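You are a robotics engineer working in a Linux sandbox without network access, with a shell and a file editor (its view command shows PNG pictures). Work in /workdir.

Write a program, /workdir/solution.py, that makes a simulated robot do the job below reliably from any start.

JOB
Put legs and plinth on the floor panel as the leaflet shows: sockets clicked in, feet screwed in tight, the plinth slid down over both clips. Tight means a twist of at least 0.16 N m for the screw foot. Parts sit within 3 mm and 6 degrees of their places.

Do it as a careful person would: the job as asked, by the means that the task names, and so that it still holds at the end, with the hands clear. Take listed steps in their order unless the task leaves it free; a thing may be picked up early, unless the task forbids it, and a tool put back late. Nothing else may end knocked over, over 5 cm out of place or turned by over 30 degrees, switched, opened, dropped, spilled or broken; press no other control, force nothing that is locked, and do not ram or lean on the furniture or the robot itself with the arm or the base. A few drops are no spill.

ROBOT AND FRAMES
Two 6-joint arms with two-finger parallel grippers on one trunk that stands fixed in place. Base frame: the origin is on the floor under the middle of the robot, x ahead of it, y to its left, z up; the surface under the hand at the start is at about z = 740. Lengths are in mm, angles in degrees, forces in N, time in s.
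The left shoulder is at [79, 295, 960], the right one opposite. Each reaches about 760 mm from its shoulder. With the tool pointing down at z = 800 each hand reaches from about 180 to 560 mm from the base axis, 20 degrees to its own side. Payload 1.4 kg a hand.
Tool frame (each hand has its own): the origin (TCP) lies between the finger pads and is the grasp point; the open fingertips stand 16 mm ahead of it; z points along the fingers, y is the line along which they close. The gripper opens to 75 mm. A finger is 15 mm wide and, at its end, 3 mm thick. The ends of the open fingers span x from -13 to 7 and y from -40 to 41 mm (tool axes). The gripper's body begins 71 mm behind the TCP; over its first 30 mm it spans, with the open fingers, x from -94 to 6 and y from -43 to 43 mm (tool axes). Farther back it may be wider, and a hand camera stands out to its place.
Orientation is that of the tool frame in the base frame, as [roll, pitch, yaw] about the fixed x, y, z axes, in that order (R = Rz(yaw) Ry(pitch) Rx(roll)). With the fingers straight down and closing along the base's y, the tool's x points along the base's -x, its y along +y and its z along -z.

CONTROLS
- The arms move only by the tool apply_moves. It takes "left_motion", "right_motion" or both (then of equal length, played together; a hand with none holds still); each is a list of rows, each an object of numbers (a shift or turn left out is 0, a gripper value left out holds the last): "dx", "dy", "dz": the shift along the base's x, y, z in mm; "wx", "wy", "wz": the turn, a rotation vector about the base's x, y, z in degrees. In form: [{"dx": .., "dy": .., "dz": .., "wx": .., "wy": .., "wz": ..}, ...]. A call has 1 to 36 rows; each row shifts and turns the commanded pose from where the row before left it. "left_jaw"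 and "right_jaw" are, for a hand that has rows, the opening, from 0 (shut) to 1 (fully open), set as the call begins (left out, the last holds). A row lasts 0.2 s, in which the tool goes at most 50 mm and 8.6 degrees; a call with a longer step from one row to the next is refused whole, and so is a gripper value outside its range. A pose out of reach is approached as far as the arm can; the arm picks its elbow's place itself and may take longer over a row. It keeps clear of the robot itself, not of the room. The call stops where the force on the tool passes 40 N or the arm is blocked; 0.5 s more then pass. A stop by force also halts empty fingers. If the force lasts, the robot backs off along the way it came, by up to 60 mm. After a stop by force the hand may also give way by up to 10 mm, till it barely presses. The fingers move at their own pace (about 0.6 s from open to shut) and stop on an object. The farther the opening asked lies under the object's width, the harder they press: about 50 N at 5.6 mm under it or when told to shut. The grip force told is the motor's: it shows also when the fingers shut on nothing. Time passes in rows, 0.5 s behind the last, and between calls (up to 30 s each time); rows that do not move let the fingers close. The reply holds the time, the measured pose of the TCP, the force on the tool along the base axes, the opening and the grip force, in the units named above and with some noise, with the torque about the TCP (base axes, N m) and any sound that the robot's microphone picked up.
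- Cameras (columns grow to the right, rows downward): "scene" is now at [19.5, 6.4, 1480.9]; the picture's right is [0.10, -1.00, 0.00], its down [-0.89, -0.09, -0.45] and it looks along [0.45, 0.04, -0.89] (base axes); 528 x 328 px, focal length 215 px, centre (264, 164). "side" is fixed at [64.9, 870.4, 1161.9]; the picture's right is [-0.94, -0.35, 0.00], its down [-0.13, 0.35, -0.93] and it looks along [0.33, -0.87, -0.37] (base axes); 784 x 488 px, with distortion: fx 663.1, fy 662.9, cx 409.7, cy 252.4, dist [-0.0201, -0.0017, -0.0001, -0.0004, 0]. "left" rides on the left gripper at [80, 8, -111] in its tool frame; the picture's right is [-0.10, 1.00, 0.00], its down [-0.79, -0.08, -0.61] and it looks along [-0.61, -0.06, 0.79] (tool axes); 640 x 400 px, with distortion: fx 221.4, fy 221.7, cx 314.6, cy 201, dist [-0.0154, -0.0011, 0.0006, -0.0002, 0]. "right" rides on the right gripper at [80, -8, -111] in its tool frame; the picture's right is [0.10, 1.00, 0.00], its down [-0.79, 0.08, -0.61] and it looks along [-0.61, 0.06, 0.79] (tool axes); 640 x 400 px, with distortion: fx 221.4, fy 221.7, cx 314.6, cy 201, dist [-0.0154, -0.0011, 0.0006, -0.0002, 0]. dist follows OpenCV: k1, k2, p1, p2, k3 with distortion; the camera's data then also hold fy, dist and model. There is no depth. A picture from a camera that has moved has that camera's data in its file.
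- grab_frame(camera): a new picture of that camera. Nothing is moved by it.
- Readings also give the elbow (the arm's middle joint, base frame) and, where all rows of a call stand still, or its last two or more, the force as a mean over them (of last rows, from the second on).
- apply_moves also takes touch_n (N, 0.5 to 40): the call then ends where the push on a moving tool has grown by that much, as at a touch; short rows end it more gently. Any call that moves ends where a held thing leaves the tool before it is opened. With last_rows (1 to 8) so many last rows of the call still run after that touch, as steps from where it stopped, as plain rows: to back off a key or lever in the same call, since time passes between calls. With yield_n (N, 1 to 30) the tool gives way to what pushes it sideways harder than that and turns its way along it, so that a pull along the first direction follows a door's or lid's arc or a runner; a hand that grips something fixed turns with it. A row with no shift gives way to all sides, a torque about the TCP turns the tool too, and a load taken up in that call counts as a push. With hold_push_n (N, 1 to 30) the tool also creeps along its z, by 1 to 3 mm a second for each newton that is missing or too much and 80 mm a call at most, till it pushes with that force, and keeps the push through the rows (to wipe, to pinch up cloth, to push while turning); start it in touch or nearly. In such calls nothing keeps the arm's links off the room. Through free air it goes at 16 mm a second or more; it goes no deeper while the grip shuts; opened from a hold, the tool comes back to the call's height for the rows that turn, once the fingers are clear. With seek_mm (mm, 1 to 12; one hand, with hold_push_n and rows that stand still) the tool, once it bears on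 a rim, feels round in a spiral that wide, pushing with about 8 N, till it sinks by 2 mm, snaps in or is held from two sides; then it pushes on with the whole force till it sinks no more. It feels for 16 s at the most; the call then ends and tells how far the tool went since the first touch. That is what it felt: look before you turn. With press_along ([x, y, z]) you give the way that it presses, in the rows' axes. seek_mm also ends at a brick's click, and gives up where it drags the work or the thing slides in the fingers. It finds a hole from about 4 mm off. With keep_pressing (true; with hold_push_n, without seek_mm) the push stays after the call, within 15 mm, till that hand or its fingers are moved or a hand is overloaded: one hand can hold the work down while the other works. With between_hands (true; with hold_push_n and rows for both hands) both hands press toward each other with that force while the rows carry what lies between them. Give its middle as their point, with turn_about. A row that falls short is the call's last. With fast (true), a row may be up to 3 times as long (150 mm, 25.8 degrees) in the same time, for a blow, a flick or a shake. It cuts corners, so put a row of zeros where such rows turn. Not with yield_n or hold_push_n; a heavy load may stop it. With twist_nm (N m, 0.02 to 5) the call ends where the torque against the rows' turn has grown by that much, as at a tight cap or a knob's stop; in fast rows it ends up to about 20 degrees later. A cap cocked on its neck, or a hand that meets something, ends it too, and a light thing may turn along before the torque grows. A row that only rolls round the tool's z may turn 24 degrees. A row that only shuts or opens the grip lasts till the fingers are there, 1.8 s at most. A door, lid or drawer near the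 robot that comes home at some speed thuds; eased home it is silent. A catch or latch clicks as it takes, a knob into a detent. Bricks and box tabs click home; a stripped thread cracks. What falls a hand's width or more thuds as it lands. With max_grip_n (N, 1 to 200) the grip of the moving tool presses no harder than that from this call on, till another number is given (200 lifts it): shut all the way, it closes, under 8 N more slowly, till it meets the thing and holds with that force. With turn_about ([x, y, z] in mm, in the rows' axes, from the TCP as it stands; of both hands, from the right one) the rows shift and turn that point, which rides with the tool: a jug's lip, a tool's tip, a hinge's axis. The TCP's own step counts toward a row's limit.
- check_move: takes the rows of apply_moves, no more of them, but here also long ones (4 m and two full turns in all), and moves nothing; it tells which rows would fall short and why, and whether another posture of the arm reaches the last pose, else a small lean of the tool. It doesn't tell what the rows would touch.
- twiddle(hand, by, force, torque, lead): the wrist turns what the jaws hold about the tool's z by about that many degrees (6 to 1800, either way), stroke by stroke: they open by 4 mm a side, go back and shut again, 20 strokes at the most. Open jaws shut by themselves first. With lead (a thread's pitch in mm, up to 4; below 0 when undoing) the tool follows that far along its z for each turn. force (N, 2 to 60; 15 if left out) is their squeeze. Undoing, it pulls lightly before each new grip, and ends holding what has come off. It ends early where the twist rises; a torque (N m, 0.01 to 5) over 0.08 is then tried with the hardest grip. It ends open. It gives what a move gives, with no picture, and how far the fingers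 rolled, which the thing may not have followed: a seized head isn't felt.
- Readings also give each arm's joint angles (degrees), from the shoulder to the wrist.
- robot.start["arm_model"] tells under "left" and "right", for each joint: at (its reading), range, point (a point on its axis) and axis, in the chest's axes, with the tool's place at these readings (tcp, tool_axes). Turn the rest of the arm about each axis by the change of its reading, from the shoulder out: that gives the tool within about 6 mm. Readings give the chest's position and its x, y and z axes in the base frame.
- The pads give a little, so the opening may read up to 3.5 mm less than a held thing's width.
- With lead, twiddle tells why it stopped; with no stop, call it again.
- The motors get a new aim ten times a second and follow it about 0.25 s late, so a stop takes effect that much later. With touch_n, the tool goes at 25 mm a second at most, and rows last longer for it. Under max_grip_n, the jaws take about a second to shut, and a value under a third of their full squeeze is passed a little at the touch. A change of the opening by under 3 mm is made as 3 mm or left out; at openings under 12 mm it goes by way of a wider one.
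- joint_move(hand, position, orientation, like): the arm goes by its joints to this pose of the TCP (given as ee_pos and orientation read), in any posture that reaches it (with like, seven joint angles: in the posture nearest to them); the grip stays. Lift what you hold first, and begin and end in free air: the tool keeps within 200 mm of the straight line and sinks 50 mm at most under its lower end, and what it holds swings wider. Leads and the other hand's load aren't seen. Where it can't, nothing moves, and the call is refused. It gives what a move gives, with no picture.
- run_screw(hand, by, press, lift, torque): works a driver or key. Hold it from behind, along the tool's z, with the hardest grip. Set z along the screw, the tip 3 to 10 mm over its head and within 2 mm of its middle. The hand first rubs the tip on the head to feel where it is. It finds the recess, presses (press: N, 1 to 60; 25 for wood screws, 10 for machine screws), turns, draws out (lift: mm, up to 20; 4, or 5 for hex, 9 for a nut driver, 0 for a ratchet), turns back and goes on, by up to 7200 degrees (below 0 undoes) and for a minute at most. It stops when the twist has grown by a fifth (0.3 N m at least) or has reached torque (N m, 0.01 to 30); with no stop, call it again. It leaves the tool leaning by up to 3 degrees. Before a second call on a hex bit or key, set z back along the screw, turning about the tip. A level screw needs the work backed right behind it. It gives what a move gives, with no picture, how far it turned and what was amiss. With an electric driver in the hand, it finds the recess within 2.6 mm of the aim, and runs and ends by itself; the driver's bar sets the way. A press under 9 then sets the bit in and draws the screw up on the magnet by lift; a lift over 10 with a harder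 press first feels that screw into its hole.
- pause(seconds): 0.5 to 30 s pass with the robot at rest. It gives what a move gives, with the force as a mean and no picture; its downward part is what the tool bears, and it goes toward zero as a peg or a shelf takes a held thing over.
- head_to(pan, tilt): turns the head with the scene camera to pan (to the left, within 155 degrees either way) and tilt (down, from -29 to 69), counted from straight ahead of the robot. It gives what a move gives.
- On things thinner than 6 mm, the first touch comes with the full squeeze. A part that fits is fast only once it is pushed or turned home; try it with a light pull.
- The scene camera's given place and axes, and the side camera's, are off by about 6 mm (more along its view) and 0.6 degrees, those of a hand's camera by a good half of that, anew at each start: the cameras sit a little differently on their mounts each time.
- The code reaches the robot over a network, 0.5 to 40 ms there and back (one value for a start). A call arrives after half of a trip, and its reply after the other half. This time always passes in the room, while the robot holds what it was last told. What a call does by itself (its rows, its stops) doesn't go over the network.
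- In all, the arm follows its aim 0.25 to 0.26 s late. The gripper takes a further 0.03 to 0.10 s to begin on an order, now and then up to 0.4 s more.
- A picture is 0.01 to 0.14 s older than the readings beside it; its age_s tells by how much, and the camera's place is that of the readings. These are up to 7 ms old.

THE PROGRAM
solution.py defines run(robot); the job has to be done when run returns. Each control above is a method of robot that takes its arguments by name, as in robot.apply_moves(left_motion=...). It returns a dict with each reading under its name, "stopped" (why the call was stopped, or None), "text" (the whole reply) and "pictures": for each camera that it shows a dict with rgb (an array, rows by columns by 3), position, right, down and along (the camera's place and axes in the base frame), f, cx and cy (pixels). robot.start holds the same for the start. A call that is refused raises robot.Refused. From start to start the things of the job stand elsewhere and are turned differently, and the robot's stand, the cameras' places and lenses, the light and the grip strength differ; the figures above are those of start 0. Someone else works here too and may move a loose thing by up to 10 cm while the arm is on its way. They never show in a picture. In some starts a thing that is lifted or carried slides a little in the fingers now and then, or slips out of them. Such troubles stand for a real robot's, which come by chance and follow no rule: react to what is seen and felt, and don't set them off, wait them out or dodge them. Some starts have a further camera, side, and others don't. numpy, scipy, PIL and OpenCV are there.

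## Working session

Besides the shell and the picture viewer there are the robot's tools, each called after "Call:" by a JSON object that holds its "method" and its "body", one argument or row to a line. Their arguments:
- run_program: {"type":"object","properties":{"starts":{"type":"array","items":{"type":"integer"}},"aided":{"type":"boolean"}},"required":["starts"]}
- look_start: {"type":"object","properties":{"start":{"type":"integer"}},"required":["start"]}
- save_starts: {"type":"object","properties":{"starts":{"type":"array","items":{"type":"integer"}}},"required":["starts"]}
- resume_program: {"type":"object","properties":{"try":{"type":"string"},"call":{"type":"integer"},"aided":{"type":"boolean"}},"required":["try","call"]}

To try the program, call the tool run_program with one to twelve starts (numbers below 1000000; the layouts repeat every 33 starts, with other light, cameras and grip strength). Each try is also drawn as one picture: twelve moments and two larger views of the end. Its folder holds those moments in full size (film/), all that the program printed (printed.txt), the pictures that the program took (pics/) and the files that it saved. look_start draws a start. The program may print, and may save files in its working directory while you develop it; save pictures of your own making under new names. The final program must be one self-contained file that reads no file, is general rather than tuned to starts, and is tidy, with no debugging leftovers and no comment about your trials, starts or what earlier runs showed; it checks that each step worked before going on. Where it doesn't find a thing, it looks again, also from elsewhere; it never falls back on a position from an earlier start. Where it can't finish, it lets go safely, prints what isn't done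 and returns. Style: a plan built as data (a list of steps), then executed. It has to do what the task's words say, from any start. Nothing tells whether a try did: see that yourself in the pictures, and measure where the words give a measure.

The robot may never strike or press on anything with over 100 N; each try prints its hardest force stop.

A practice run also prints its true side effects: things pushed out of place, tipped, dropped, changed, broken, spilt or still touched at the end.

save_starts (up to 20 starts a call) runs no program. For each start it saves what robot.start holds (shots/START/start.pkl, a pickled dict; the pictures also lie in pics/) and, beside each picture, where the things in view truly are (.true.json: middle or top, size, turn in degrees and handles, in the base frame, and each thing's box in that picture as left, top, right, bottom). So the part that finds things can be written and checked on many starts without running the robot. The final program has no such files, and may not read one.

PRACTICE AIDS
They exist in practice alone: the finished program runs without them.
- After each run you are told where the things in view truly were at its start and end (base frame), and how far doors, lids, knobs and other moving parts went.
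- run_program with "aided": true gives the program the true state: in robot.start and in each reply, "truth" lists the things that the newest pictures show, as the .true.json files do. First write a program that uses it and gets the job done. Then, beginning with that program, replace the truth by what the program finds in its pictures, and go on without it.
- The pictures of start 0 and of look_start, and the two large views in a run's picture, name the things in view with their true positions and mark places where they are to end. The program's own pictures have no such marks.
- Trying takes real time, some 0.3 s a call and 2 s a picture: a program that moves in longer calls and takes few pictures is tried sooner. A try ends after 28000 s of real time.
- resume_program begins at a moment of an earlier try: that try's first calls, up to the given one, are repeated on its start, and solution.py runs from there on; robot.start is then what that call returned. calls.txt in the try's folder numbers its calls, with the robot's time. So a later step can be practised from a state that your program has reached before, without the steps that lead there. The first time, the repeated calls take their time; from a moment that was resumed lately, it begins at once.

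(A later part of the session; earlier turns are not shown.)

View /tmp/a.png

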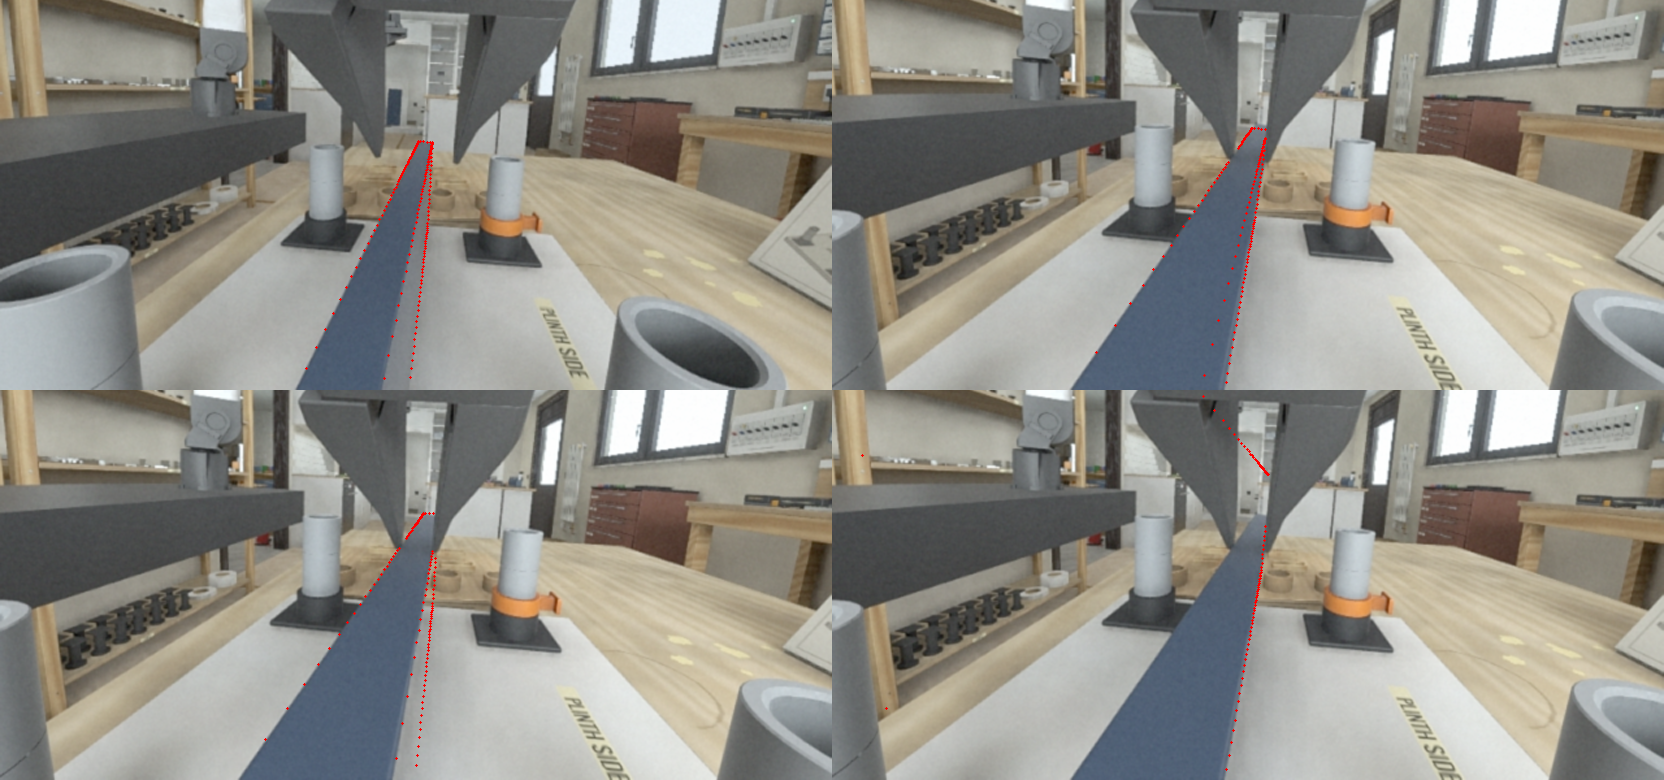

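```bash
cd /workdir; ls; wc -l src/*.py; cat final.sh mk.sh ed.py
```

```text
C.pkl
D.pkl
__pycache__
base.py
bore.npy
cal.pkl
cal.py
cal2.py
cal3.py
cal4.py
cam.py
ce.py
cs.py
cy.py
d1.py
d2.py
dbg.py
dev.py
dims.py
e1.py
e10.py
e11.py
e12.py
e13.py
e14.py
e15.py
e16.py
e17.py
e18.py
e2.py
e3.py
e4.py
e5.py
e6.py
e7.py
e8.py
e9.py
ed.py
es.py
exlib.py
exp.py
final.sh
fix1.py
fix2.py
harness.py
ih.pkl
ih.py
ihd.py
ihe.py
ihf.py
ihg.py
kin0.py
lg.sh
lg2.sh
lint.py
lq.sh
mem.py
mk.sh
mos.py
o1.txt
o_cal.py
o_r.py
off.py
ov.py
ov_jm.py
ovs.py
pe.py
pe_out.txt
pics
pl.py
pp.py
pp2.py
pq.py
pr.py
q1.py
q2.py
q3.py
recal.py
runs
sb.sh
shots
solution.py
sp.py
src
src_old
st.py
start0
stat.py
t1.py
t10.py
t11.py
t12.py
t13.py
t14.py
t15.py
t16.py
t17.py
t18.py
t19.py
t2.py
t20.py
t21.py
t22.py
t3.py
t4.py
t5.py
t6.py
t7.py
t8.py
t9.py
tr.py
v
z1.py
z10.py
z11.py
z12.py
z13.py
z14.py
z15.py
z16.py
z17.py
z18.py
z19.py
z2.py
z3.py
z4.py
z5.py
z6.py
z7.py
z8.py
z9.py
    24 src/00_head.py
   150 src/10_geometry.py
   121 src/20_parts.py
   143 src/25_kinematics.py
   158 src/30_vision.py
   133 src/40_arm.py
   146 src/45_room.py
   131 src/50_calibration.py
   290 src/55_finding.py
   186 src/60_grasps.py
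   322 src/65_bench.py
   208 src/70_holding.py
   152 src/72_scooping.py
    44 src/73_fetching.py
   211 src/75_fitting.py
   118 src/78_screwing.py
   120 src/80_plan.py
  2657 total
#!/bin/bash
cd /workdir; python3 - <<'P'
import glob
open('solution.py','w').write('\n\n\n'.join(open(f).read().strip('\n') for f in sorted(glob.glob('src/*.py')))+'\n')
P
python3 -m py_compile solution.py
#!/bin/bash
cd /workdir; (for f in src/*.py; do cat $f; echo; echo; done; cat harness.py "$@") > solution.py; python3 -m py_compile solution.py
def sub(f,a,b,n=1):
    f='/workdir/src/'+f if not f.startswith('/') and f[0].isdigit() else f
    s=open(f).read(); assert s.count(a)>=1,(f,a); assert n==0 or s.count(a)==n,(f,a,s.count(a)); open(f,'w').write(s.replace(a,b))
```

```bash
cd /workdir; cat src/50_calibration.py src/55_finding.py
```

```text
# ---------------------------------------------------------------- the panel as a yardstick


def outline_of(*corners):
    """Points along the sides of a rectangle, and the directions that lead out of it there."""
    a, b = np.array(corners, float), np.roll(corners, 1, axis=0)
    points = np.concatenate([a + (b - a) * share for share in np.linspace(0.05, 0.95, 9)])
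    return points, np.tile(unit((a + b) / 2 - a.mean(0)), (9, 1))


PANEL_OUTLINE = outline_of((149.5, 149.5, 0), (-149.5, 149.5, 0), (-149.5, -149.5, 0), (149.5, -149.5, 0))
LEAFLET_OUTLINE = outline_of((0, 215, 0), (0, -215, 0), (165, -215, 262), (165, 215, 262))
PANEL_MARKS = np.r_[HOLES, PANEL_OUTLINE[0].reshape(9, 4, 3)[::2].reshape(-1, 3)]


def brightness(view, points):
    """Logarithm of the blue value, in which the white panel stands out most from wood."""
    pixels = view.project(points)
    return np.where(view.inside(pixels), np.log(sample(view.image, pixels)[..., 2] + 5), np.nan)


def outline_score(view, places, outline=PANEL_OUTLINE):
    """For many poses of a white board: how much paler the picture is just inside the outline than outside."""
    border, outward = outline
    outside = brightness(view, carry(places, border + 20 * outward))
    score = 0
    for inset in (4, 14):
        contrast = brightness(view, carry(places, border - inset * outward)) - outside
        score = score + np.nan_to_num(np.clip(contrast, -0.1, 0.2)).mean(-1) / 0.4
    return score


def level_poses(xs, ys, z, yaws):
    spots = box(xs, ys, (z,))
    return np.concatenate([shifted(np.tile(yawed(yaw), (len(spots), 1, 1)), spots) for yaw in yaws])


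def hole_score(view, places):
    """For one or many panel poses: how dark the picture is where they have the holes."""
    around = brightness(view, carry(places, (HOLES[:, None] + ring(11, 0, 6)).reshape(-1, 3)))
    around = np.sort(around.reshape(*around.shape[:-1], len(HOLES), 6))[..., 1]
    return np.nan_to_num(np.clip(around - brightness(view, carry(places, HOLES)), 0, 0.4)).mean(-1) / 0.4


def find_panel(view):
    """The panel's pose in the head camera's picture, but for quarter turns."""
    places = level_poses(range(260, 700, 10), range(-260, 270, 10), PANEL_Z, range(-45, 45, 5))
    scores = outline_score(view, places)
    fits = [fit_edges(PANEL, places[k], [view], (10, 10, 0.1, 0.1, 0.1, 5), (3, 3, 2)) for k in np.argsort(-scores)[:5]]
    best = max(fits, key=lambda fit: fit.support)
    return best.place if scores.max() > 0.45 and best.support > 0.25 else None


def find_leaflet(view, panel):
    """The pose of the leaflet, which stands behind the panel, in the head camera's picture."""
    x, y, _ = panel[:3, 3]
    places = level_poses(x + np.arange(190, 500, 8), y + np.arange(-260, 261, 8), TABLE_Z, range(-30, 31, 3))
    scores = outline_score(view, places, LEAFLET_OUTLINE)
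    return places[scores.argmax()] if scores.max() > 0.3 else None


def see_panel(shape, panel, views, others):
    """The panel's pose as pictures have it, or as it was if they show too little. None: it isn't about there."""
    def fitted(spread, tries):
        return locate(shape, panel, views, doubt((3 * spread, 3 * spread, 2, 0.4, 0.4, spread)), others, tries)

    fit = fitted(1, 12)
    if fit.support <= 0.55:
        fit = max(fit, fitted(3, 40), key=lambda fit: fit.support)
    if fit.support > 0.42 and fit.seen > 20:
        return fit.place
    return panel if fit.seen < 200 else None


class Calibration:
    """Finds both arms' errors, and the panel's place, from hand pictures of the panel."""

    def __init__(self, arms, panel):
        self.arms, self.first_panel, self.sightings = arms, panel, []
        self.spread = np.r_[Build.SPREAD, Build.SPREAD, 8, 8, 2]
        self.values = np.zeros(len(self.spread))
        self.covariance = np.diag(self.spread ** 2)
        self.random = np.random.default_rng(0)

    def unpack(self, values):
        x, y, yaw = values[-3:]
        builds = {arm: arm.build.with_errors(errors) for arm, errors in zip(self.arms, np.split(values[:-3], 2))}
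        return builds, nudged(self.first_panel, np.array([x, y, 0, 0, 0, yaw]))

    @property
    def panel(self):
        return self.unpack(self.values)[1]

    def sight(self, view):
        """Fit the panel in a hand picture, from wherever the errors not yet known may have put it."""
        draws = map(self.unpack, self.random.multivariate_normal(self.values, self.covariance, 60))
        steps = [step_to(self.panel, view.camera @ inverse(builds[view.arm].camera(view.joints)) @ panel)
                 for builds, panel in draws]
        covariance = 2 * np.cov(np.transpose(steps)) + np.diag([3, 3, 3, 0.5, 0.5, 0.5]) ** 2
        options = []
        for quarter in map(yawed, range(0, 360, 360 if self.sightings else 90)):
            starts = scatter_search(lambda places: outline_score(view, places) + hole_score(view, places),
                                    self.panel @ quarter, covariance, 800)
            for start in starts[::2]:
                fit = fit_edges(PANEL, start, [view], (20, 6), (6, 4, 3, 2, 2, 2))
                options.append((fit.support + hole_score(view, fit.place), len(options), fit, quarter))
        merit, _, fit, quarter = max(options)
        if fit.support < 0.5 or fit.seen < 80 or merit < (0.9 if self.sightings else 1.3):
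            return None
        self.first_panel = self.first_panel @ quarter
        return fit

    def add(self, view):
        fit = self.sight(view)
        if fit:
            spread = np.linalg.inv(fit.information + 1e-3 * np.eye(6)) + np.diag([0.3] * 3 + [0.08] * 3) ** 2
            self.sightings.append((view, view.camera, fit.place, np.linalg.cholesky(np.linalg.inv(spread)).T))
            self.solve()
        return fit

    def misfit(self, values):
        builds, panel = self.unpack(values)
        misses = [weight @ step_to(place, camera @ inverse(builds[view.arm].camera(view.joints)) @ panel)
                  for view, camera, place, weight in self.sightings]
        return np.concatenate([*misses, values / self.spread])

    def solve(self):
        result = least_squares(self.misfit, self.values, loss="cauchy", f_scale=3, x_scale=self.spread, max_nfev=8)
        self.values, self.covariance = result.x, np.linalg.inv(result.jac.T @ result.jac)
        for arm, build in self.unpack(self.values)[0].items():
            arm.build = build
# ---------------------------------------------------------------- finding loose parts


def soft(value, width):
    return np.clip(0.5 + value / width, 0, 1)


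def panel_white(views, panel):
    points = carry(panel, box(range(-120, 121, 20), range(-120, 121, 20), (0,)))
    values = [sample(v.image, v.project(points))[v.inside(v.project(points)) & ~v.hidden(points)] for v in views]
    return np.median(np.concatenate(values), axis=0)


def colour_maps(view):
    """How much each pixel has each kind's colour (0 to 255), and where the hand isn't in the way."""
    if not hasattr(view, "maps"):
        red, green, blue = np.moveaxis(np.log((view.image + 8) / (view.arm.white + 8)), 2, 0)
        blueness = cv2.GaussianBlur(blue - red, (0, 0), 1.0)
        neutral = soft(blueness + 0.17 - 0.06 * np.minimum(green + 0.8, 0), 0.12) * soft(0.3 - blueness, 0.15)
        free = np.ones(green.shape, np.float32)
        shape, tool = view.covers[0]
        for solid in shape.solids:
            cv2.fillConvexPoly(free, cv2.convexHull(view.project(carry(tool, solid)).round().astype(np.int32)), 0)
        maps = {
            "dark": neutral * soft(-0.85 - green, 0.3),
            "grey": neutral * soft(3 * blueness.clip(0) - green - 0.33, 0.15) * (0.5 + 0.5 * soft(green + 1.2, 0.3)),
            "white": soft(0.16 - np.abs(blueness), 0.1) * soft(green + 0.45, 0.2),
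            "blue": soft(blueness - 0.1, 0.12) * soft(-0.4 - green, 0.2),
            "orange": soft(red - green - 0.45, 0.15) * soft(-blueness - 0.7, 0.25),
            "free": cv2.erode(free, np.ones((7, 7), np.uint8), borderValue=0),
        }
        view.maps = {name: (255 * values).astype(np.uint8) for name, values in maps.items()}
    return view.maps


def colour_at(view, colour, points):
    """The colour's value at points, and the weight that each value deserves."""
    maps, pixels = colour_maps(view), view.project(points)
    return sample(maps[colour], pixels) / 255, sample(maps["free"], pixels) / 255 * view.inside(pixels)


def seek_panel(slots, panel, views):
    """The panel's pose, with the parts in these slots, after it has been moved by a hand's width or two."""
    border, outward = PANEL_OUTLINE
    cues = [("white", border - 8 * outward, 1), ("white", border + 14 * outward, -1)]
    cues += [(slot.kind.colour, carry(slot.poses(pose())[0], (slot.kind.shape.points[::40] + slot.kind.middle) / 2), 0.2)
             for slot in slots]

    def score(places):
        return sum(weight * np.multiply(*colour_at(view, colour, carry(places, points))).mean(1)
                   for view in views for colour, points, weight in cues)

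    rough = scatter_search(score, panel, doubt((55, 55, 0.1, 0.1, 0.1, 25)), 1500, 5, 1)[0]
    return see_panel(panel_with(slots), rough, views, [])


def colour_peaks(colour, views, leaflet):
    """Spots over the table that have the colour from all sides, the strongest first."""
    axes = np.arange(180, leaflet[0, 3] + 20, 7), np.arange(-640, 660, 7), np.arange(TABLE_Z + 7, 850, 14)
    points = np.stack(np.meshgrid(*axes, indexing="ij"), -1)
    total, weight = np.zeros(points.shape[:3]), np.full(points.shape[:3], 0.15)
    for view in views:
        value, free = colour_at(view, colour, points)
        sight = points - view.camera[:3, 3]
        free *= (300 / np.linalg.norm(sight, axis=-1)) ** 2
        misled = view.hidden((points + 3 * sight)[value > 0.2], [(LEAFLET, leaflet), (BASE_PLATE, pose())])
        free[value > 0.2] *= np.where(misled, 0.1, 1)
        total, weight = total + value * free, weight + free
    filled = ndimage.gaussian_filter((total / weight) ** 3, (1.3, 1.3, 0.5))
    column = filled.max(2)
    peaks = np.argwhere((column == ndimage.maximum_filter(column, 7)) & (column > 0.1))
    peaks = sorted(map(tuple, peaks), key=lambda peak: -column[peak])
    return [points[peak][filled[peak].argmax()] for peak in peaks]


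def best_views(kind, views, point, others=()):
    """The nearest views that show what lies about a point."""
    reach, count = (90, 9) if kind is PLINTHS else (18, 5)
    around = point + prism(reach, -8, 8, 5)
    merits = [np.mean(colour_at(view, "free", around)[1] * ~view.hidden(around, others)) ** 1.5
              / np.linalg.norm(view.camera[:3, 3] - point) for view in views]
    return [views[k] for k in np.argsort(merits)[::-1][:count] if merits[k] > 0]


def contour_score(kind, places, views, band):
    """For many poses: how well the kind's colour lies just inside the outline and not outside."""
    shape = kind.shape
    points, first, second = (a[::3] for a in (shape.points, shape.first, shape.second))
    total, weight = np.zeros(len(places)), np.full(len(places), 3.0)
    for view in views:
        eyes = carry(inverse(places), [view.camera[:3, 3]])[:, 0]
        facing = [eyes @ normals.T > (points * normals).sum(1) for normals in (first, second)]
        which, edge = np.nonzero(facing[0] ^ facing[1])
        outward = unit(np.cross(points[edge] - eyes[which], shape.tangents[::3][edge]))
        outward *= band * np.sign((outward * (first + second)[edge]).sum(1))[:, None]
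        pairs = carry(places[which], np.stack([points[edge] - 0.7 * outward, points[edge] + outward], 1))
        values, free = colour_at(view, kind.colour, pairs)
        free = free.min(1) * shape.lengths[::3][edge]
        total += np.bincount(which, free * (values[:, 0] - 0.6 * values[:, 1]), len(places))
        weight += np.bincount(which, 0.8 * free + 0.2 * shape.lengths[::3][edge], len(places))
    return total / weight


def end_evidence(place, views):
    """Above zero if the plinth's blue ends where this pose has its ends."""
    marks = carry(place, box((-151, -143, 143, 151), (0, BOARD), range(10, 91, 10))).reshape(4, 2, -1, 3)
    total, weight = 0.0, 4.0
    for view in views:
        blue, free = (values.min(1) for values in colour_at(view, "blue", marks))
        free = np.minimum(free[[0, 3]], free[[1, 2]])
        total, weight = total + (free * (blue[[1, 2]] - blue[[0, 3]])).sum(), weight + free.sum()
    return total / weight


def colour_evidence(kind, views, place):
    if kind is PLINTHS:
        return 0.25 * (contour_score(kind, place[None], views, 5)[0] + end_evidence(place, views))
    return 0.35 * contour_score(kind, place[None], views, 2.5)[0]


def locate_part(kind, guess, views, covariance, others, tries):
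    return locate(kind.shape, guess, views, covariance, others, tries, functools.partial(colour_evidence, kind, views))


def lowest(kind, places):
    return carry(places, kind.shape.corners)[..., 2].min(-1)


def resting_poses(kind, spot, count):
    """Random poses in which a part of the kind could rest about a spot."""
    random = np.random.default_rng(0)
    shares, least, greatest = np.array(kind.rests, float).T
    rest = random.choice(len(shares), count, p=shares / shares.sum())
    spin = random.choice((0, 180), count) if kind is PLINTHS else random.uniform(0, 360, count)
    angles = np.c_[random.uniform(0, 360, count), random.uniform(least[rest], greatest[rest]), spin]
    places = np.tile(np.eye(4), (count, 1, 1))
    places[:, :3, :3] = Rotation.from_euler("ZXZ", angles, True).as_matrix()
    reach = np.ptp(kind.shape.corners, axis=0) / 5
    places[:, :3, 3] = spot - places[:, :3, :3] @ kind.middle
    places[:, :3, 3] += (places[:, :3, :3] @ random.normal(0, reach, (count, 3))[..., None])[..., 0]
    places[:, 2, 3] += random.choice((TABLE_Z, TRAY_Z, TRAY_Z, PANEL_Z), count) - lowest(kind, places)
    return places


def rail_evidence(place, views, others):
    """Above zero if the plinth's dark rails show where this pose has them, below if blue board does."""
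    marks = box((-115, -95, 95, 115), (-7,), (27, 36, 45))
    rails = np.stack([carry(place, marks + (shift, 0, 0)) for shift in (-5, 0, 5)])
    total, weight = 0.0, 2.0
    for view in views:
        frontal = unit(view.camera[:3, 3] - rails[1]) @ -place[:3, 1]
        (board, free), (dark, _) = colour_at(view, "blue", rails), colour_at(view, "dark", rails)
        beside = np.multiply(*colour_at(view, "blue", carry(place, marks * (0.62, 0, 1))))
        trust = np.maximum(frontal - 0.15, 0) * free * beside * ~view.hidden(rails[1], others)
        rail = dark * (1 - board)
        total, weight = total + (trust * (0.75 * rail - 0.25 * board)).sum(1), weight + (trust * (rail + board)).sum(1)
    return np.max(total / weight)


def tab_evidence(place, views, others):
    """Above zero if a clip's tab shows where this pose has it, below if something else does."""
    tab = np.r_[box((-8, -4, 0, 4, 8), (TAB_END - 1.5,), (3, 7, 11)), box((-1.5, 1.5), (25, 28, 31), (7,))]
    total = 0.0
    for view in views:
        points = carry(place, tab)
        value, free = colour_at(view, "orange", points)
        eye = carry(inverse(place), view.camera[:3, 3])
        apart = ~CLIP_RING.hides(2 * tab - eye, eye, 1.5) & ~view.hidden(points, others)
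        total += (free * apart) @ (value - 0.4)
    return total / len(tab) / math.sqrt(len(views))


def bore_evidence(place, views, others):
    """Above zero if a tube's dark bore shows where this pose has it, below if its closed end does."""
    bore, rim = carry(place, ring(6, TUBE_LENGTH, 6)), carry(place, ring(14.4, TUBE_LENGTH, 12))
    total, weight = 0.0, 0.3
    for view in views:
        frontal = unit(view.camera[:3, 3] - bore.mean(0)) @ place[:3, 2]
        if frontal > 0.35 and view.inside(view.project(rim)).all() and not view.hidden(bore, others).any():
            inner, outer = (np.median(sample(view.image, view.project(points))[:, 1]) + 8 for points in (bore, rim))
            total, weight = total + frontal * min(math.log(outer / inner) - 0.4, 0.4), weight + frontal
    return total / weight


def turned_alikes(kind, place, views, others):
    """Poses that differ from this one by a turn about the part's axis, which its outline hardly shows."""
    yaws = {SOCKETS: (45, 90, 135), TUBES: (-20, 20)}.get(kind, ())
    if kind is CLIPS:
        evidence = np.array([tab_evidence(place @ yawed(yaw), views, others) for yaw in range(0, 360, 8)])
        peaks = np.flatnonzero(evidence == ndimage.maximum_filter1d(evidence, 5, mode="wrap"))
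        yaws = 8 * peaks[np.argsort(-evidence[peaks])[:3]]
    return [place @ yawed(yaw) for yaw in yaws]


def flipped_alikes(kind, place):
    """Poses in which a part is the other way round, and fills about the same room."""
    flips = {TUBES: [((0, 0, (TUBE_LENGTH + end) / 2), (180, 0, 0)) for end in (0, HEX_LENGTH)],
             FEET: [((0, 0, FOOT_HEIGHT - DISC / 2), (180, 0, 0))],
             PLINTHS: [((0, BOARD / 2, 50), flip) for flip in 180 * np.eye(3)]}.get(kind, ())
    return [place @ pose(centre, flip) @ inverse(pose(centre)) for centre, flip in flips]


def look_alikes(kind, place, views, others):
    return flipped_alikes(kind, place) + turned_alikes(kind, place, views, others)


def way_round(place, views, others):
    """A plinth's pose, flipped if its rails clearly show that it is the other way round."""
    places = [place, *flipped_alikes(PLINTHS, place)]
    return max(places, key=lambda other: rail_evidence(other, views, others) + 0.12 * (other is place)
               + 0.02 * (other[:3, 2] @ place[:3, 2]))


def likeliest(kind, fits, views, others, favour=0.0):
    """The best of some fits of look-alikes, with a favour to the first."""
    usual = max(30, *(fit.seen for fit in fits))

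    def merit(fit):
        value = fit.evidence(usual) + colour_evidence(kind, views, fit.place) + favour * (fit is fits[0])
        if kind is TUBES:
            value += 0.4 * bore_evidence(fit.place, views, others)
        if kind is PLINTHS:
            outward = np.sign(fit.place[1, 3]) * fit.place[1, 2]  # the way that it is likely to have fallen
            value += rail_evidence(fit.place, views, others) - 0.1 * (fit.place[2, 2] < -0.5) + 0.03 * outward
        return value + (0.5 * tab_evidence(fit.place, views, others) if kind is CLIPS else 0)

    return max(fits, key=merit)


def fit_near(kind, spot, views, others):
    """The best fit of a part of the kind about a spot, and its merit by edges and colour."""
    views = best_views(kind, views, spot, others)
    size = np.ptp(kind.shape.corners, axis=0).max()
    random = np.random.default_rng(0)
    places = resting_poses(kind, spot, 1200)
    for level, keep in enumerate((40, 20, 10, 6)):
        scores = contour_score(kind, places, views, size / 12 * 0.75 ** level + 1)
        scores -= np.clip(np.abs(lowest(kind, places) - TRAY_Z) - 11, 0, None) / 40
        places = places[np.argsort(-scores)[:keep]]
        if scores.max() < 0.2:
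            return places[0], 0.0
        if keep > 6:
            steps = random.normal(0, np.repeat([size / 16 + 1, 700 / size], 3) * 0.55 ** level, (400, 6))
            centred = places[np.arange(400) % keep] @ pose(kind.middle)
            places = np.r_[places, nudged(centred, steps) @ pose(-kind.middle)]

    def merit(fit):
        return fit.support + contour_score(kind, fit.place[None], views, 3)[0] + 0.12 * (kind is PLINTHS)

    def fitted(starts, reaches):
        return [fit_edges(kind.shape, start, views, (8, 12), reaches, others) for start in starts]

    best = max(fitted(places, (5, 4, 3, 3)), key=merit)
    if kind is PLINTHS:
        best = max(fitted([best.place @ pose((x, 0, 0)) for x in range(-48, 49, 8)], (4, 3, 2)), key=merit)
    best = likeliest(kind, fitted([best.place, *look_alikes(kind, best.place, views, others)], (4, 3, 3)), views, others)
    best, = fitted([best.place], (3, 2, 2))
    return best.place, merit(best)


def overlap(kind, place, obstacles):
    """The share of a part's edges that would lie inside other things."""
    points = carry(place, kind.shape.points[::4])
    return np.mean(gaps(points[:, None], obstacles) < 0.5)


def find_parts(wanted, views, panel, leaflet, known):
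    """(merit, part) for loose parts apart from the known things, at most so many of each kind as wanted says."""
    known = [(LEAFLET, leaflet), *known]
    found, sure, lacking = [], list(known), dict(wanted)
    for colour in ("dark", "blue", "orange", "grey"):
        kinds = [kind for kind in wanted if kind.colour == colour]
        spots = colour_peaks(colour, views, leaflet) if kinds else ()
        unexplained = (spot for spot in spots if gaps(spot[None, None], sure)[0] > 3)
        for spot in itertools.islice(unexplained, 2 * sum(wanted[kind] for kind in kinds) + 4):
            fits = [(kind, *fit_near(kind, spot, views, [(PANEL, panel), *sure])) for kind in kinds]
            found += [(merit, Part(kind, place)) for kind, place, merit in fits]
            kind, place, merit = max(fits, key=lambda fit: fit[2])
            if merit > 1.05:
                sure.append((kind.shape, place))
                lacking[kind] -= 1
            if all(lacking[kind] <= 0 for kind in kinds):
                break
    chosen = []
    for merit, part in sorted(found, key=lambda entry: -entry[0]):
        taken = [*known, *((other.kind.shape, other.place) for _, other in chosen)]
        needed = sum(other.kind is part.kind for _, other in chosen) < wanted[part.kind]
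        if merit > 0.45 and needed and overlap(part.kind, part.place, taken) < 0.1:
            chosen.append((merit, part))
    return chosen
```

```bash
cd /workdir; cat src/65_bench.py
```

```text
# ---------------------------------------------------------------- knowing what is where

LOOKOUTS = ((470, 230, 930, 0, 25), (360, 230, 920, 0, 0), (260, 240, 930, 0, -12),
            (270, 450, 930, 10, -12), (370, 450, 920, 0, 0), (470, 430, 930, 0, 25))  # x, y, z, yaw, pitch
PARKING = (270, 430, 960, 20, 5)
RESTING_SPOTS = ((0, -10), (0, -85), (0, 55), (-85, -10), (85, -10))  # on the panel, between the legs
UNSEEN_THINGS = Shape([box((150, 900), (-700, 700), (700, 858))], spacing=900)
BUMP = Shape([box((-7, 7), (-7, 7), (-30, 0))], spacing=50)


def posture(arm, x, y, z, yaw, pitch):
    return arm.build.joints(shifted(pointing(yaw * arm.side, pitch), (x, y * arm.side, z)))


def leg_slots(kind, count=4):
    return [Slot(f"{kind.name} {k + 1}", kind, spot) for k, spot in enumerate(LEG_PLACES[:count])]


def centre_of(part):
    return carry(part.place, part.kind.middle)


def gap_from(kind, place, obstacles):
    return gaps(carry(place, kind.shape.points[::3])[None], obstacles)[0]


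class Bench:
    """The two arms, and what is known of the panel and the parts."""

    def __init__(self, robot):
        self.robot = robot
        self.arms = [Arm(robot, "left", 1), Arm(robot, "right", -1)]
        self.panel = self.leaflet = self.hold = None
        self.loose, self.bumps, self.setbacks = [], [], 0
        self.calibrated = self.surveyed = self.inspected = False
        self.plinth_slot = Slot("the plinth", PLINTHS, (0, LEG_PLACES[0][1] + TAB_END + 1.5))
        self.slots = [*leg_slots(SOCKETS), *leg_slots(TUBES), *leg_slots(CLIPS, 2), self.plinth_slot, *leg_slots(FEET)]

    def other(self, arm):
        return self.arms[arm is self.arms[0]]

    @property
    def parts(self):
        return self.loose + [slot.part for slot in self.slots if slot.part]

    @property
    def farthest_seat(self):
        return max(slot.poses(self.panel)[0][0, 3] for slot in self.slots)

    def things(self, but=None):
        """Shapes and poses of the parts."""
        return [(part.kind.shape, part.place) for part in self.parts if part is not but]

    def obstacles(self, but=None, wary=False):
        """wary: things may stand where they aren't known to."""
        obstacles = [(BASE_PLATE, pose()), *self.bumps, *self.things(but)]
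        if self.panel is not None:
            obstacles += [(PANEL, self.panel), (LEAFLET, self.leaflet)]
        return obstacles + [(UNSEEN_THINGS, pose())] * wary

    def missing(self):
        counts = {kind: kind.count - sum(part.kind is kind for part in self.parts) for kind in KINDS}
        return {kind: count for kind, count in counts.items() if count}

    def entered_by(self, part):
        return [slot for slot in self.slots if slot.kind is part.kind and slot.has_entered(self.panel, part.place)]

    def over_panel(self, part, margin=0):
        return np.abs(carry(inverse(self.panel), centre_of(part))[:2]).max() < 150 + margin

    def in_the_way(self, slot):
        room = [(slot.kind.shape, slot.poses(self.panel)[0])]
        others = [part for part in self.loose if slot not in self.entered_by(part)]
        near = [part for part in others if gap_from(part.kind, part.place, room) < 14]
        return [part for part in near if not part.kind is slot.kind is PLINTHS]

    def unseat(self, slot):
        self.loose.append(slot.part)
        slot.part, slot.fast = None, False

    # -- moving empty hands

    def go(self, arm, joints, opening=FULL_OPENING, wary=False):
        travel(arm, joints, self.obstacles(wary=wary) + body_of(self.other(arm)), opening)

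    def park(self, arm, wary=False):
        goal = posture(arm, *PARKING)
        if np.abs(arm.aim - goal).max() > 2:
            self.go(arm, goal, wary=wary)

    def watch(self, arm, marks, facing, screens=()):
        """Post a hand where its camera sees marks past the screens; if it is held up, farther from the other arm."""
        for elbow_room in (110, 150, 190):
            obstacles = self.obstacles() + body_of(self.other(arm), elbow_room)
            for joints in viewpoints(arm, marks, obstacles, 1, facing, screens=screens):
                with contextlib.suppress(Stopped):
                    return self.go(arm, joints)
        raise Setback(f"there is no room for the {arm.name} hand's camera")

    def pictures(self, arm, postures):
        self.park(self.other(arm), wary=True)
        for joints in postures:
            with contextlib.suppress(Stopped):
                self.go(arm, joints, wary=True)
            yield arm.look()

    def pictures_of(self, arm, marks, count, pool):
        return self.pictures(arm, viewpoints(arm, marks, self.obstacles(wary=True), count, pool=pool, seed=self.setbacks))

    def lookout_pictures(self, arm):
        """Pictures of the table on the arm's side; after each setback, from somewhat other places."""
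        spread = np.array([25, 45, 0, 20, 4]) * bool(self.setbacks)
        lookouts = LOOKOUTS + np.random.default_rng(self.setbacks).uniform(-spread, spread, (len(LOOKOUTS), 5))
        postures = [posture(arm, *lookout) for lookout in lookouts]
        return list(self.pictures(arm, [joints for joints in postures if joint_room(joints) > 1]))

    # -- the panel

    def calibrate(self):
        """Find the panel, and by it the errors of both arms. Gives the pictures that were taken."""
        for arm in self.arms:
            self.park(arm, wary=True)
        for pan, tilt in ((0, 62), (12, 55), (-12, 68)):
            self.robot.head_to(pan=pan - 3 * self.setbacks, tilt=tilt - 2 * self.setbacks)
            view = View(self.robot.grab_frame(camera="scene")["pictures"]["scene"])
            panel = find_panel(view)
            leaflet = None if panel is None else find_leaflet(view, panel)
            if leaflet is not None:
                break
        if panel is None:
            raise Setback("the floor panel wasn't found")
        self.panel = panel
        self.leaflet = pose((panel[0, 3] + 280, panel[1, 3], TABLE_Z)) if leaflet is None else leaflet
        calibration, views = Calibration(self.arms, panel), []
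        for arm in self.arms:
            sighted = 0
            for count in (8, 13):
                if sighted < 6:
                    for view in self.pictures_of(arm, carry(calibration.panel, PANEL_MARKS), count, 0.25):
                        sighted += bool(calibration.add(view))
                        views.append(view)
            if sighted < 6:
                raise Setback(f"the {arm.name} hand's camera didn't make out the floor panel")
            views += self.lookout_pictures(arm)
        self.panel = calibration.panel
        for view in views:
            view.arm.place_camera(view)
        for arm in self.arms:
            arm.white = panel_white([view for view in views if view.arm is arm], self.panel)
        self.calibrated = True
        return views

    def move_panel(self, seen):
        panel = pose((*seen[:2, 3], PANEL_Z), (0, 0, heading(seen[:, 0])))
        for slot in self.slots:
            if slot.part:
                slot.part.place = panel @ inverse(self.panel) @ slot.part.place
        self.panel = panel

    def measure_panel(self, view, but=None):
        """The panel's pose as one picture has it: what is left of the arm's errors shifts it as it does all else there."""
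        marks = tuple(slot for slot in self.slots if slot.kind in (SOCKETS, TUBES) and slot.part not in (None, but))
        others = [(part.kind.shape, part.place) for part in self.parts if all(slot.part is not part for slot in marks)]
        seen = see_panel(panel_with(marks), self.panel, [view], others)
        if seen is None:
            raise Setback("the floor panel isn't where it was")
        self.move_panel(seen)
        return seen

    # -- the parts

    def best_fit(self, part, guesses, views, slack, alikes):
        """The best fit about the guesses; with alikes, also about what looks like that."""
        kind, others = part.kind, self.things(part)

        def best_of(fit, starts):
            rivals = [locate_part(kind, start, views, doubt(slack, start), others, 8) for start in starts]
            return likeliest(kind, [fit, *rivals], views, others, 0.03)

        fit = best_of(locate_part(kind, guesses[0], views, doubt(slack, guesses[0]), others, 30), guesses[1:])
        if alikes and kind is PLINTHS:
            place = way_round(fit.place, views, others)
            return locate_part(kind, place, views, doubt(slack, place), others, 8)
        return best_of(fit, look_alikes(kind, fit.place, views, others)) if alikes else fit

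    def confirm(self, part, views, least=0.43, spread=1.0):
        """Refine a loose part's pose by pictures. Tells whether it is there."""
        kind, guesses, entered = part.kind, [part.place], self.entered_by(part)
        slack = (4, 4, 2.5, 1, 1, 2) if kind is PLINTHS else (4, 4, 2.5, 3, 3, 20 if kind is TUBES else 6)
        if entered:
            height = part.place[2, 3] - PANEL_Z - kind.seat
            heights = np.arange(-THREAD_LENGTH * (kind is FEET), max(height, 1), 6)
            guesses += [raised(part.place, other - height) for other in heights]
        fit = self.best_fit(part, guesses, views, spread * np.array(slack), kind is CLIPS or not entered)
        colour = np.clip(contour_score(kind, fit.place[None], views, 2.5)[0], 0, 0.5)
        there = fit.support + 0.3 * colour > least and fit.seen > 15
        if there:
            sunk = PANEL_Z - lowest(kind, fit.place)
            part.place = raised(fit.place, sunk * (0 < sunk < 6 and self.over_panel(part) and not entered))
        return there

    def sits(self, slot, views, panel, leeway, unseen=False):
        """Whether the pictures show the slot's part in its place. unseen: the answer if it is hidden in them."""
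        kind, seat = slot.kind, slot.nearest(panel, slot.part.place)
        slack = (2, 2, 2, 0.7, 0.7, 0.7) if kind is PLINTHS else (2.5, 2.5, 3.5, 2, 2, 4)
        stuck = [raised(seat, kind.entry * share) for share in (0.5, 1) if kind is TUBES]
        fit = self.best_fit(slot.part, [seat, *stuck], views, slack, kind in (TUBES, CLIPS))
        return unseen if fit.seen < 20 else fit.support > 0.33 / leeway and slot.holds(seat, fit.place, leeway)

    def check(self, slot, arm):
        """See that a part which has been let go sits as it should."""
        part = slot.part
        if slot.kind is CLIPS:
            tubes = [(TUBE, other.place) for other in self.parts if other.kind is TUBES]
            self.watch(arm, carry(slot.nearest(self.panel, part.place), CLIP_TAB.corners), UP, tubes)
        view = arm.look()
        leeway = 1 + 0.5 * (slot.kind is FEET) + slot.fast + 0.25 * slot.doubts
        if not self.sits(slot, [view], self.measure_panel(view, part), leeway, unseen=slot.fast):
            slot.doubts += 1
            self.unseat(slot)
            raise (Flaw if self.confirm(part, [view]) else Setback)(f"{slot.name} doesn't sit as it should")
        part.place = slot.nearest(self.panel, part.place)

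    def look_over_panel(self):
        """Find the panel again. Gives the pictures."""
        views = [view for arm in self.arms for view in self.pictures_of(arm, carry(self.panel, PANEL_MARKS), 3, 0.25)]
        seen = see_panel(PANEL, self.panel, views, self.things())
        if seen is None:
            seen = seek_panel(tuple(slot for slot in self.slots if slot.part), self.panel, views)
        if seen is None:
            raise Setback("the floor panel wasn't found again")
        self.move_panel(seen)
        return views

    def all_still_in(self, views):
        """Whether the uppermost parts on the panel sit as they should. Any that doesn't counts as loose again."""
        count = len(self.loose)
        for index, slot in reversed(list(enumerate(self.slots))):
            upper = [later for later in self.slots[index + 1:] if later.part and later.spot == slot.spot]
            hung = slot.kind is CLIPS and self.plinth_slot.part
            if slot.done and not upper and not self.sits(slot, views, self.panel, 6 if hung else 2, unseen=True):
                for undone in (slot, self.plinth_slot) if hung else (slot,):
                    self.unseat(undone)
        return len(self.loose) == count

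    def find_dropped_in(self, views):
        """A part that has left the fingers over its place may have slid in by itself."""
        for slot in self.slots:
            begun = slot.tried and not slot.part and not any(slot in self.entered_by(part) for part in self.loose)
            if begun and slot.kind in self.missing():
                part = Part(slot.kind, raised(slot.poses(self.panel)[0], slot.kind.entry - 4))
                if self.confirm(part, best_views(part.kind, views, centre_of(part), self.things()), 0.56):
                    self.loose.append(part)

    def find_loose(self, views):
        """Find all parts that aren't in yet; what the pictures leave in doubt is looked at from nearer."""
        self.loose = [part for part in self.loose
                      if self.confirm(part, best_views(part.kind, views, centre_of(part), self.things(part)), 0.56)]
        self.find_dropped_in(views)
        visited = []
        for least, closer in ((0.97, True), (0.85, True), (0.7, False)):
            found = find_parts(self.missing(), views, self.panel, self.leaflet, self.things())
            self.loose += [part for merit, part in found if merit > least]
            for kind, count in self.missing().items() if closer else ():
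                spots = [centre_of(part) for merit, part in found if part.kind is kind and merit <= least]
                spots += colour_peaks(kind.colour, views, self.leaflet)
                fresh = (spot for spot in spots if all(np.linalg.norm(spot - other) > 60 for other in visited)
                         and gaps(spot[None, None], [(LEAFLET, self.leaflet), *self.things()])[0] > 8)
                for spot in itertools.islice(fresh, count):
                    visited.append(spot)
                    marks = spot + ring(120 if kind is PLINTHS else 40, 0, 8)
                    views = views + list(self.pictures_of(self.arms[int(spot[1] < 0)], marks, 2, 0.04))

    def survey(self):
        if self.calibrated:
            near = self.look_over_panel()
            views = near + [view for arm in self.arms[::-1] for view in self.lookout_pictures(arm)]
        else:
            views = near = self.calibrate()
        self.find_loose(views)
        if not self.all_still_in(near):
            self.find_loose(views)
        self.surveyed = True

    def inspect(self):
        self.surveyed = self.inspected = self.all_still_in(self.look_over_panel())

    # -- planning moves

    def resting_sites(self, part):
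        """Where a part can be set down: on the panel, out of the way of all that is to go on it."""
        kind = part.kind
        others = self.things(part) + [(slot.kind.shape, slot.poses(self.panel)[0]) for slot in self.slots if not slot.part]
        turns = [turn(stand) for stand in kind.stands]
        spots = list(carry(self.panel, np.c_[RESTING_SPOTS, np.zeros(len(RESTING_SPOTS))]))
        if kind is TUBES and abs(tilt_of(part.place) - 90) < 20:
            axis = part.place[:3, 2]
            turns = [*turns[:1], turn(unit(np.cross(UP, axis)) * (90 - tilt_of(part.place))) @ part.place[:3, :3]]
        if kind is PLINTHS:
            others = self.things(part)
            if abs(tilt_of(part.place) - 90) < 8 and lowest(kind, part.place) < TABLE_Z + 5:
                spots.append(np.r_[centre_of(part)[:2], TABLE_Z])
        sites = []
        for spot, axes, yaw in itertools.product(spots, turns, range(0, 360, 30)):
            axes = turn(UP * (yaw + heading(self.panel[:, 0]))) @ axes
            place = pose(spot - axes @ kind.middle, axes)
            place = raised(place, spot[2] - lowest(kind, place))
            overhang = np.abs(carry(inverse(self.panel) @ place, kind.shape.corners)[:, :2]).max() - 150
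            if gap_from(kind, place, others) > 20 and (overhang < 15 or spot[2] == TABLE_Z):
                sites.append(Site(place))
        return sites

    def plan_move(self, part, ends, regrasp=True):
        """The first hop on a part's best way to one of the ends; with regrasp, also by way of rests."""
        grasps, hold = grasps_on(part.kind), self.hold
        chance = np.random.default_rng(self.setbacks).uniform(0, min(self.setbacks, 2), len(grasps.costs))
        grasps = Grasps(grasps.tools, grasps.widths, grasps.costs + chance)
        if hold:
            held = inverse(hold.inside) @ pose((0, 0, -2.5))  # fingers that reach too far down may touch
            grasps = Grasps(np.r_[grasps.tools, [held]], np.r_[grasps.widths, hold.width], np.r_[grasps.costs, 0])
        sites = [Site(part.place), *ends, *(self.resting_sites(part) if regrasp else ())]
        return best_move(self.arms, grasps, sites, len(ends), self.obstacles(part), hold and hold.arm) if ends else None
```

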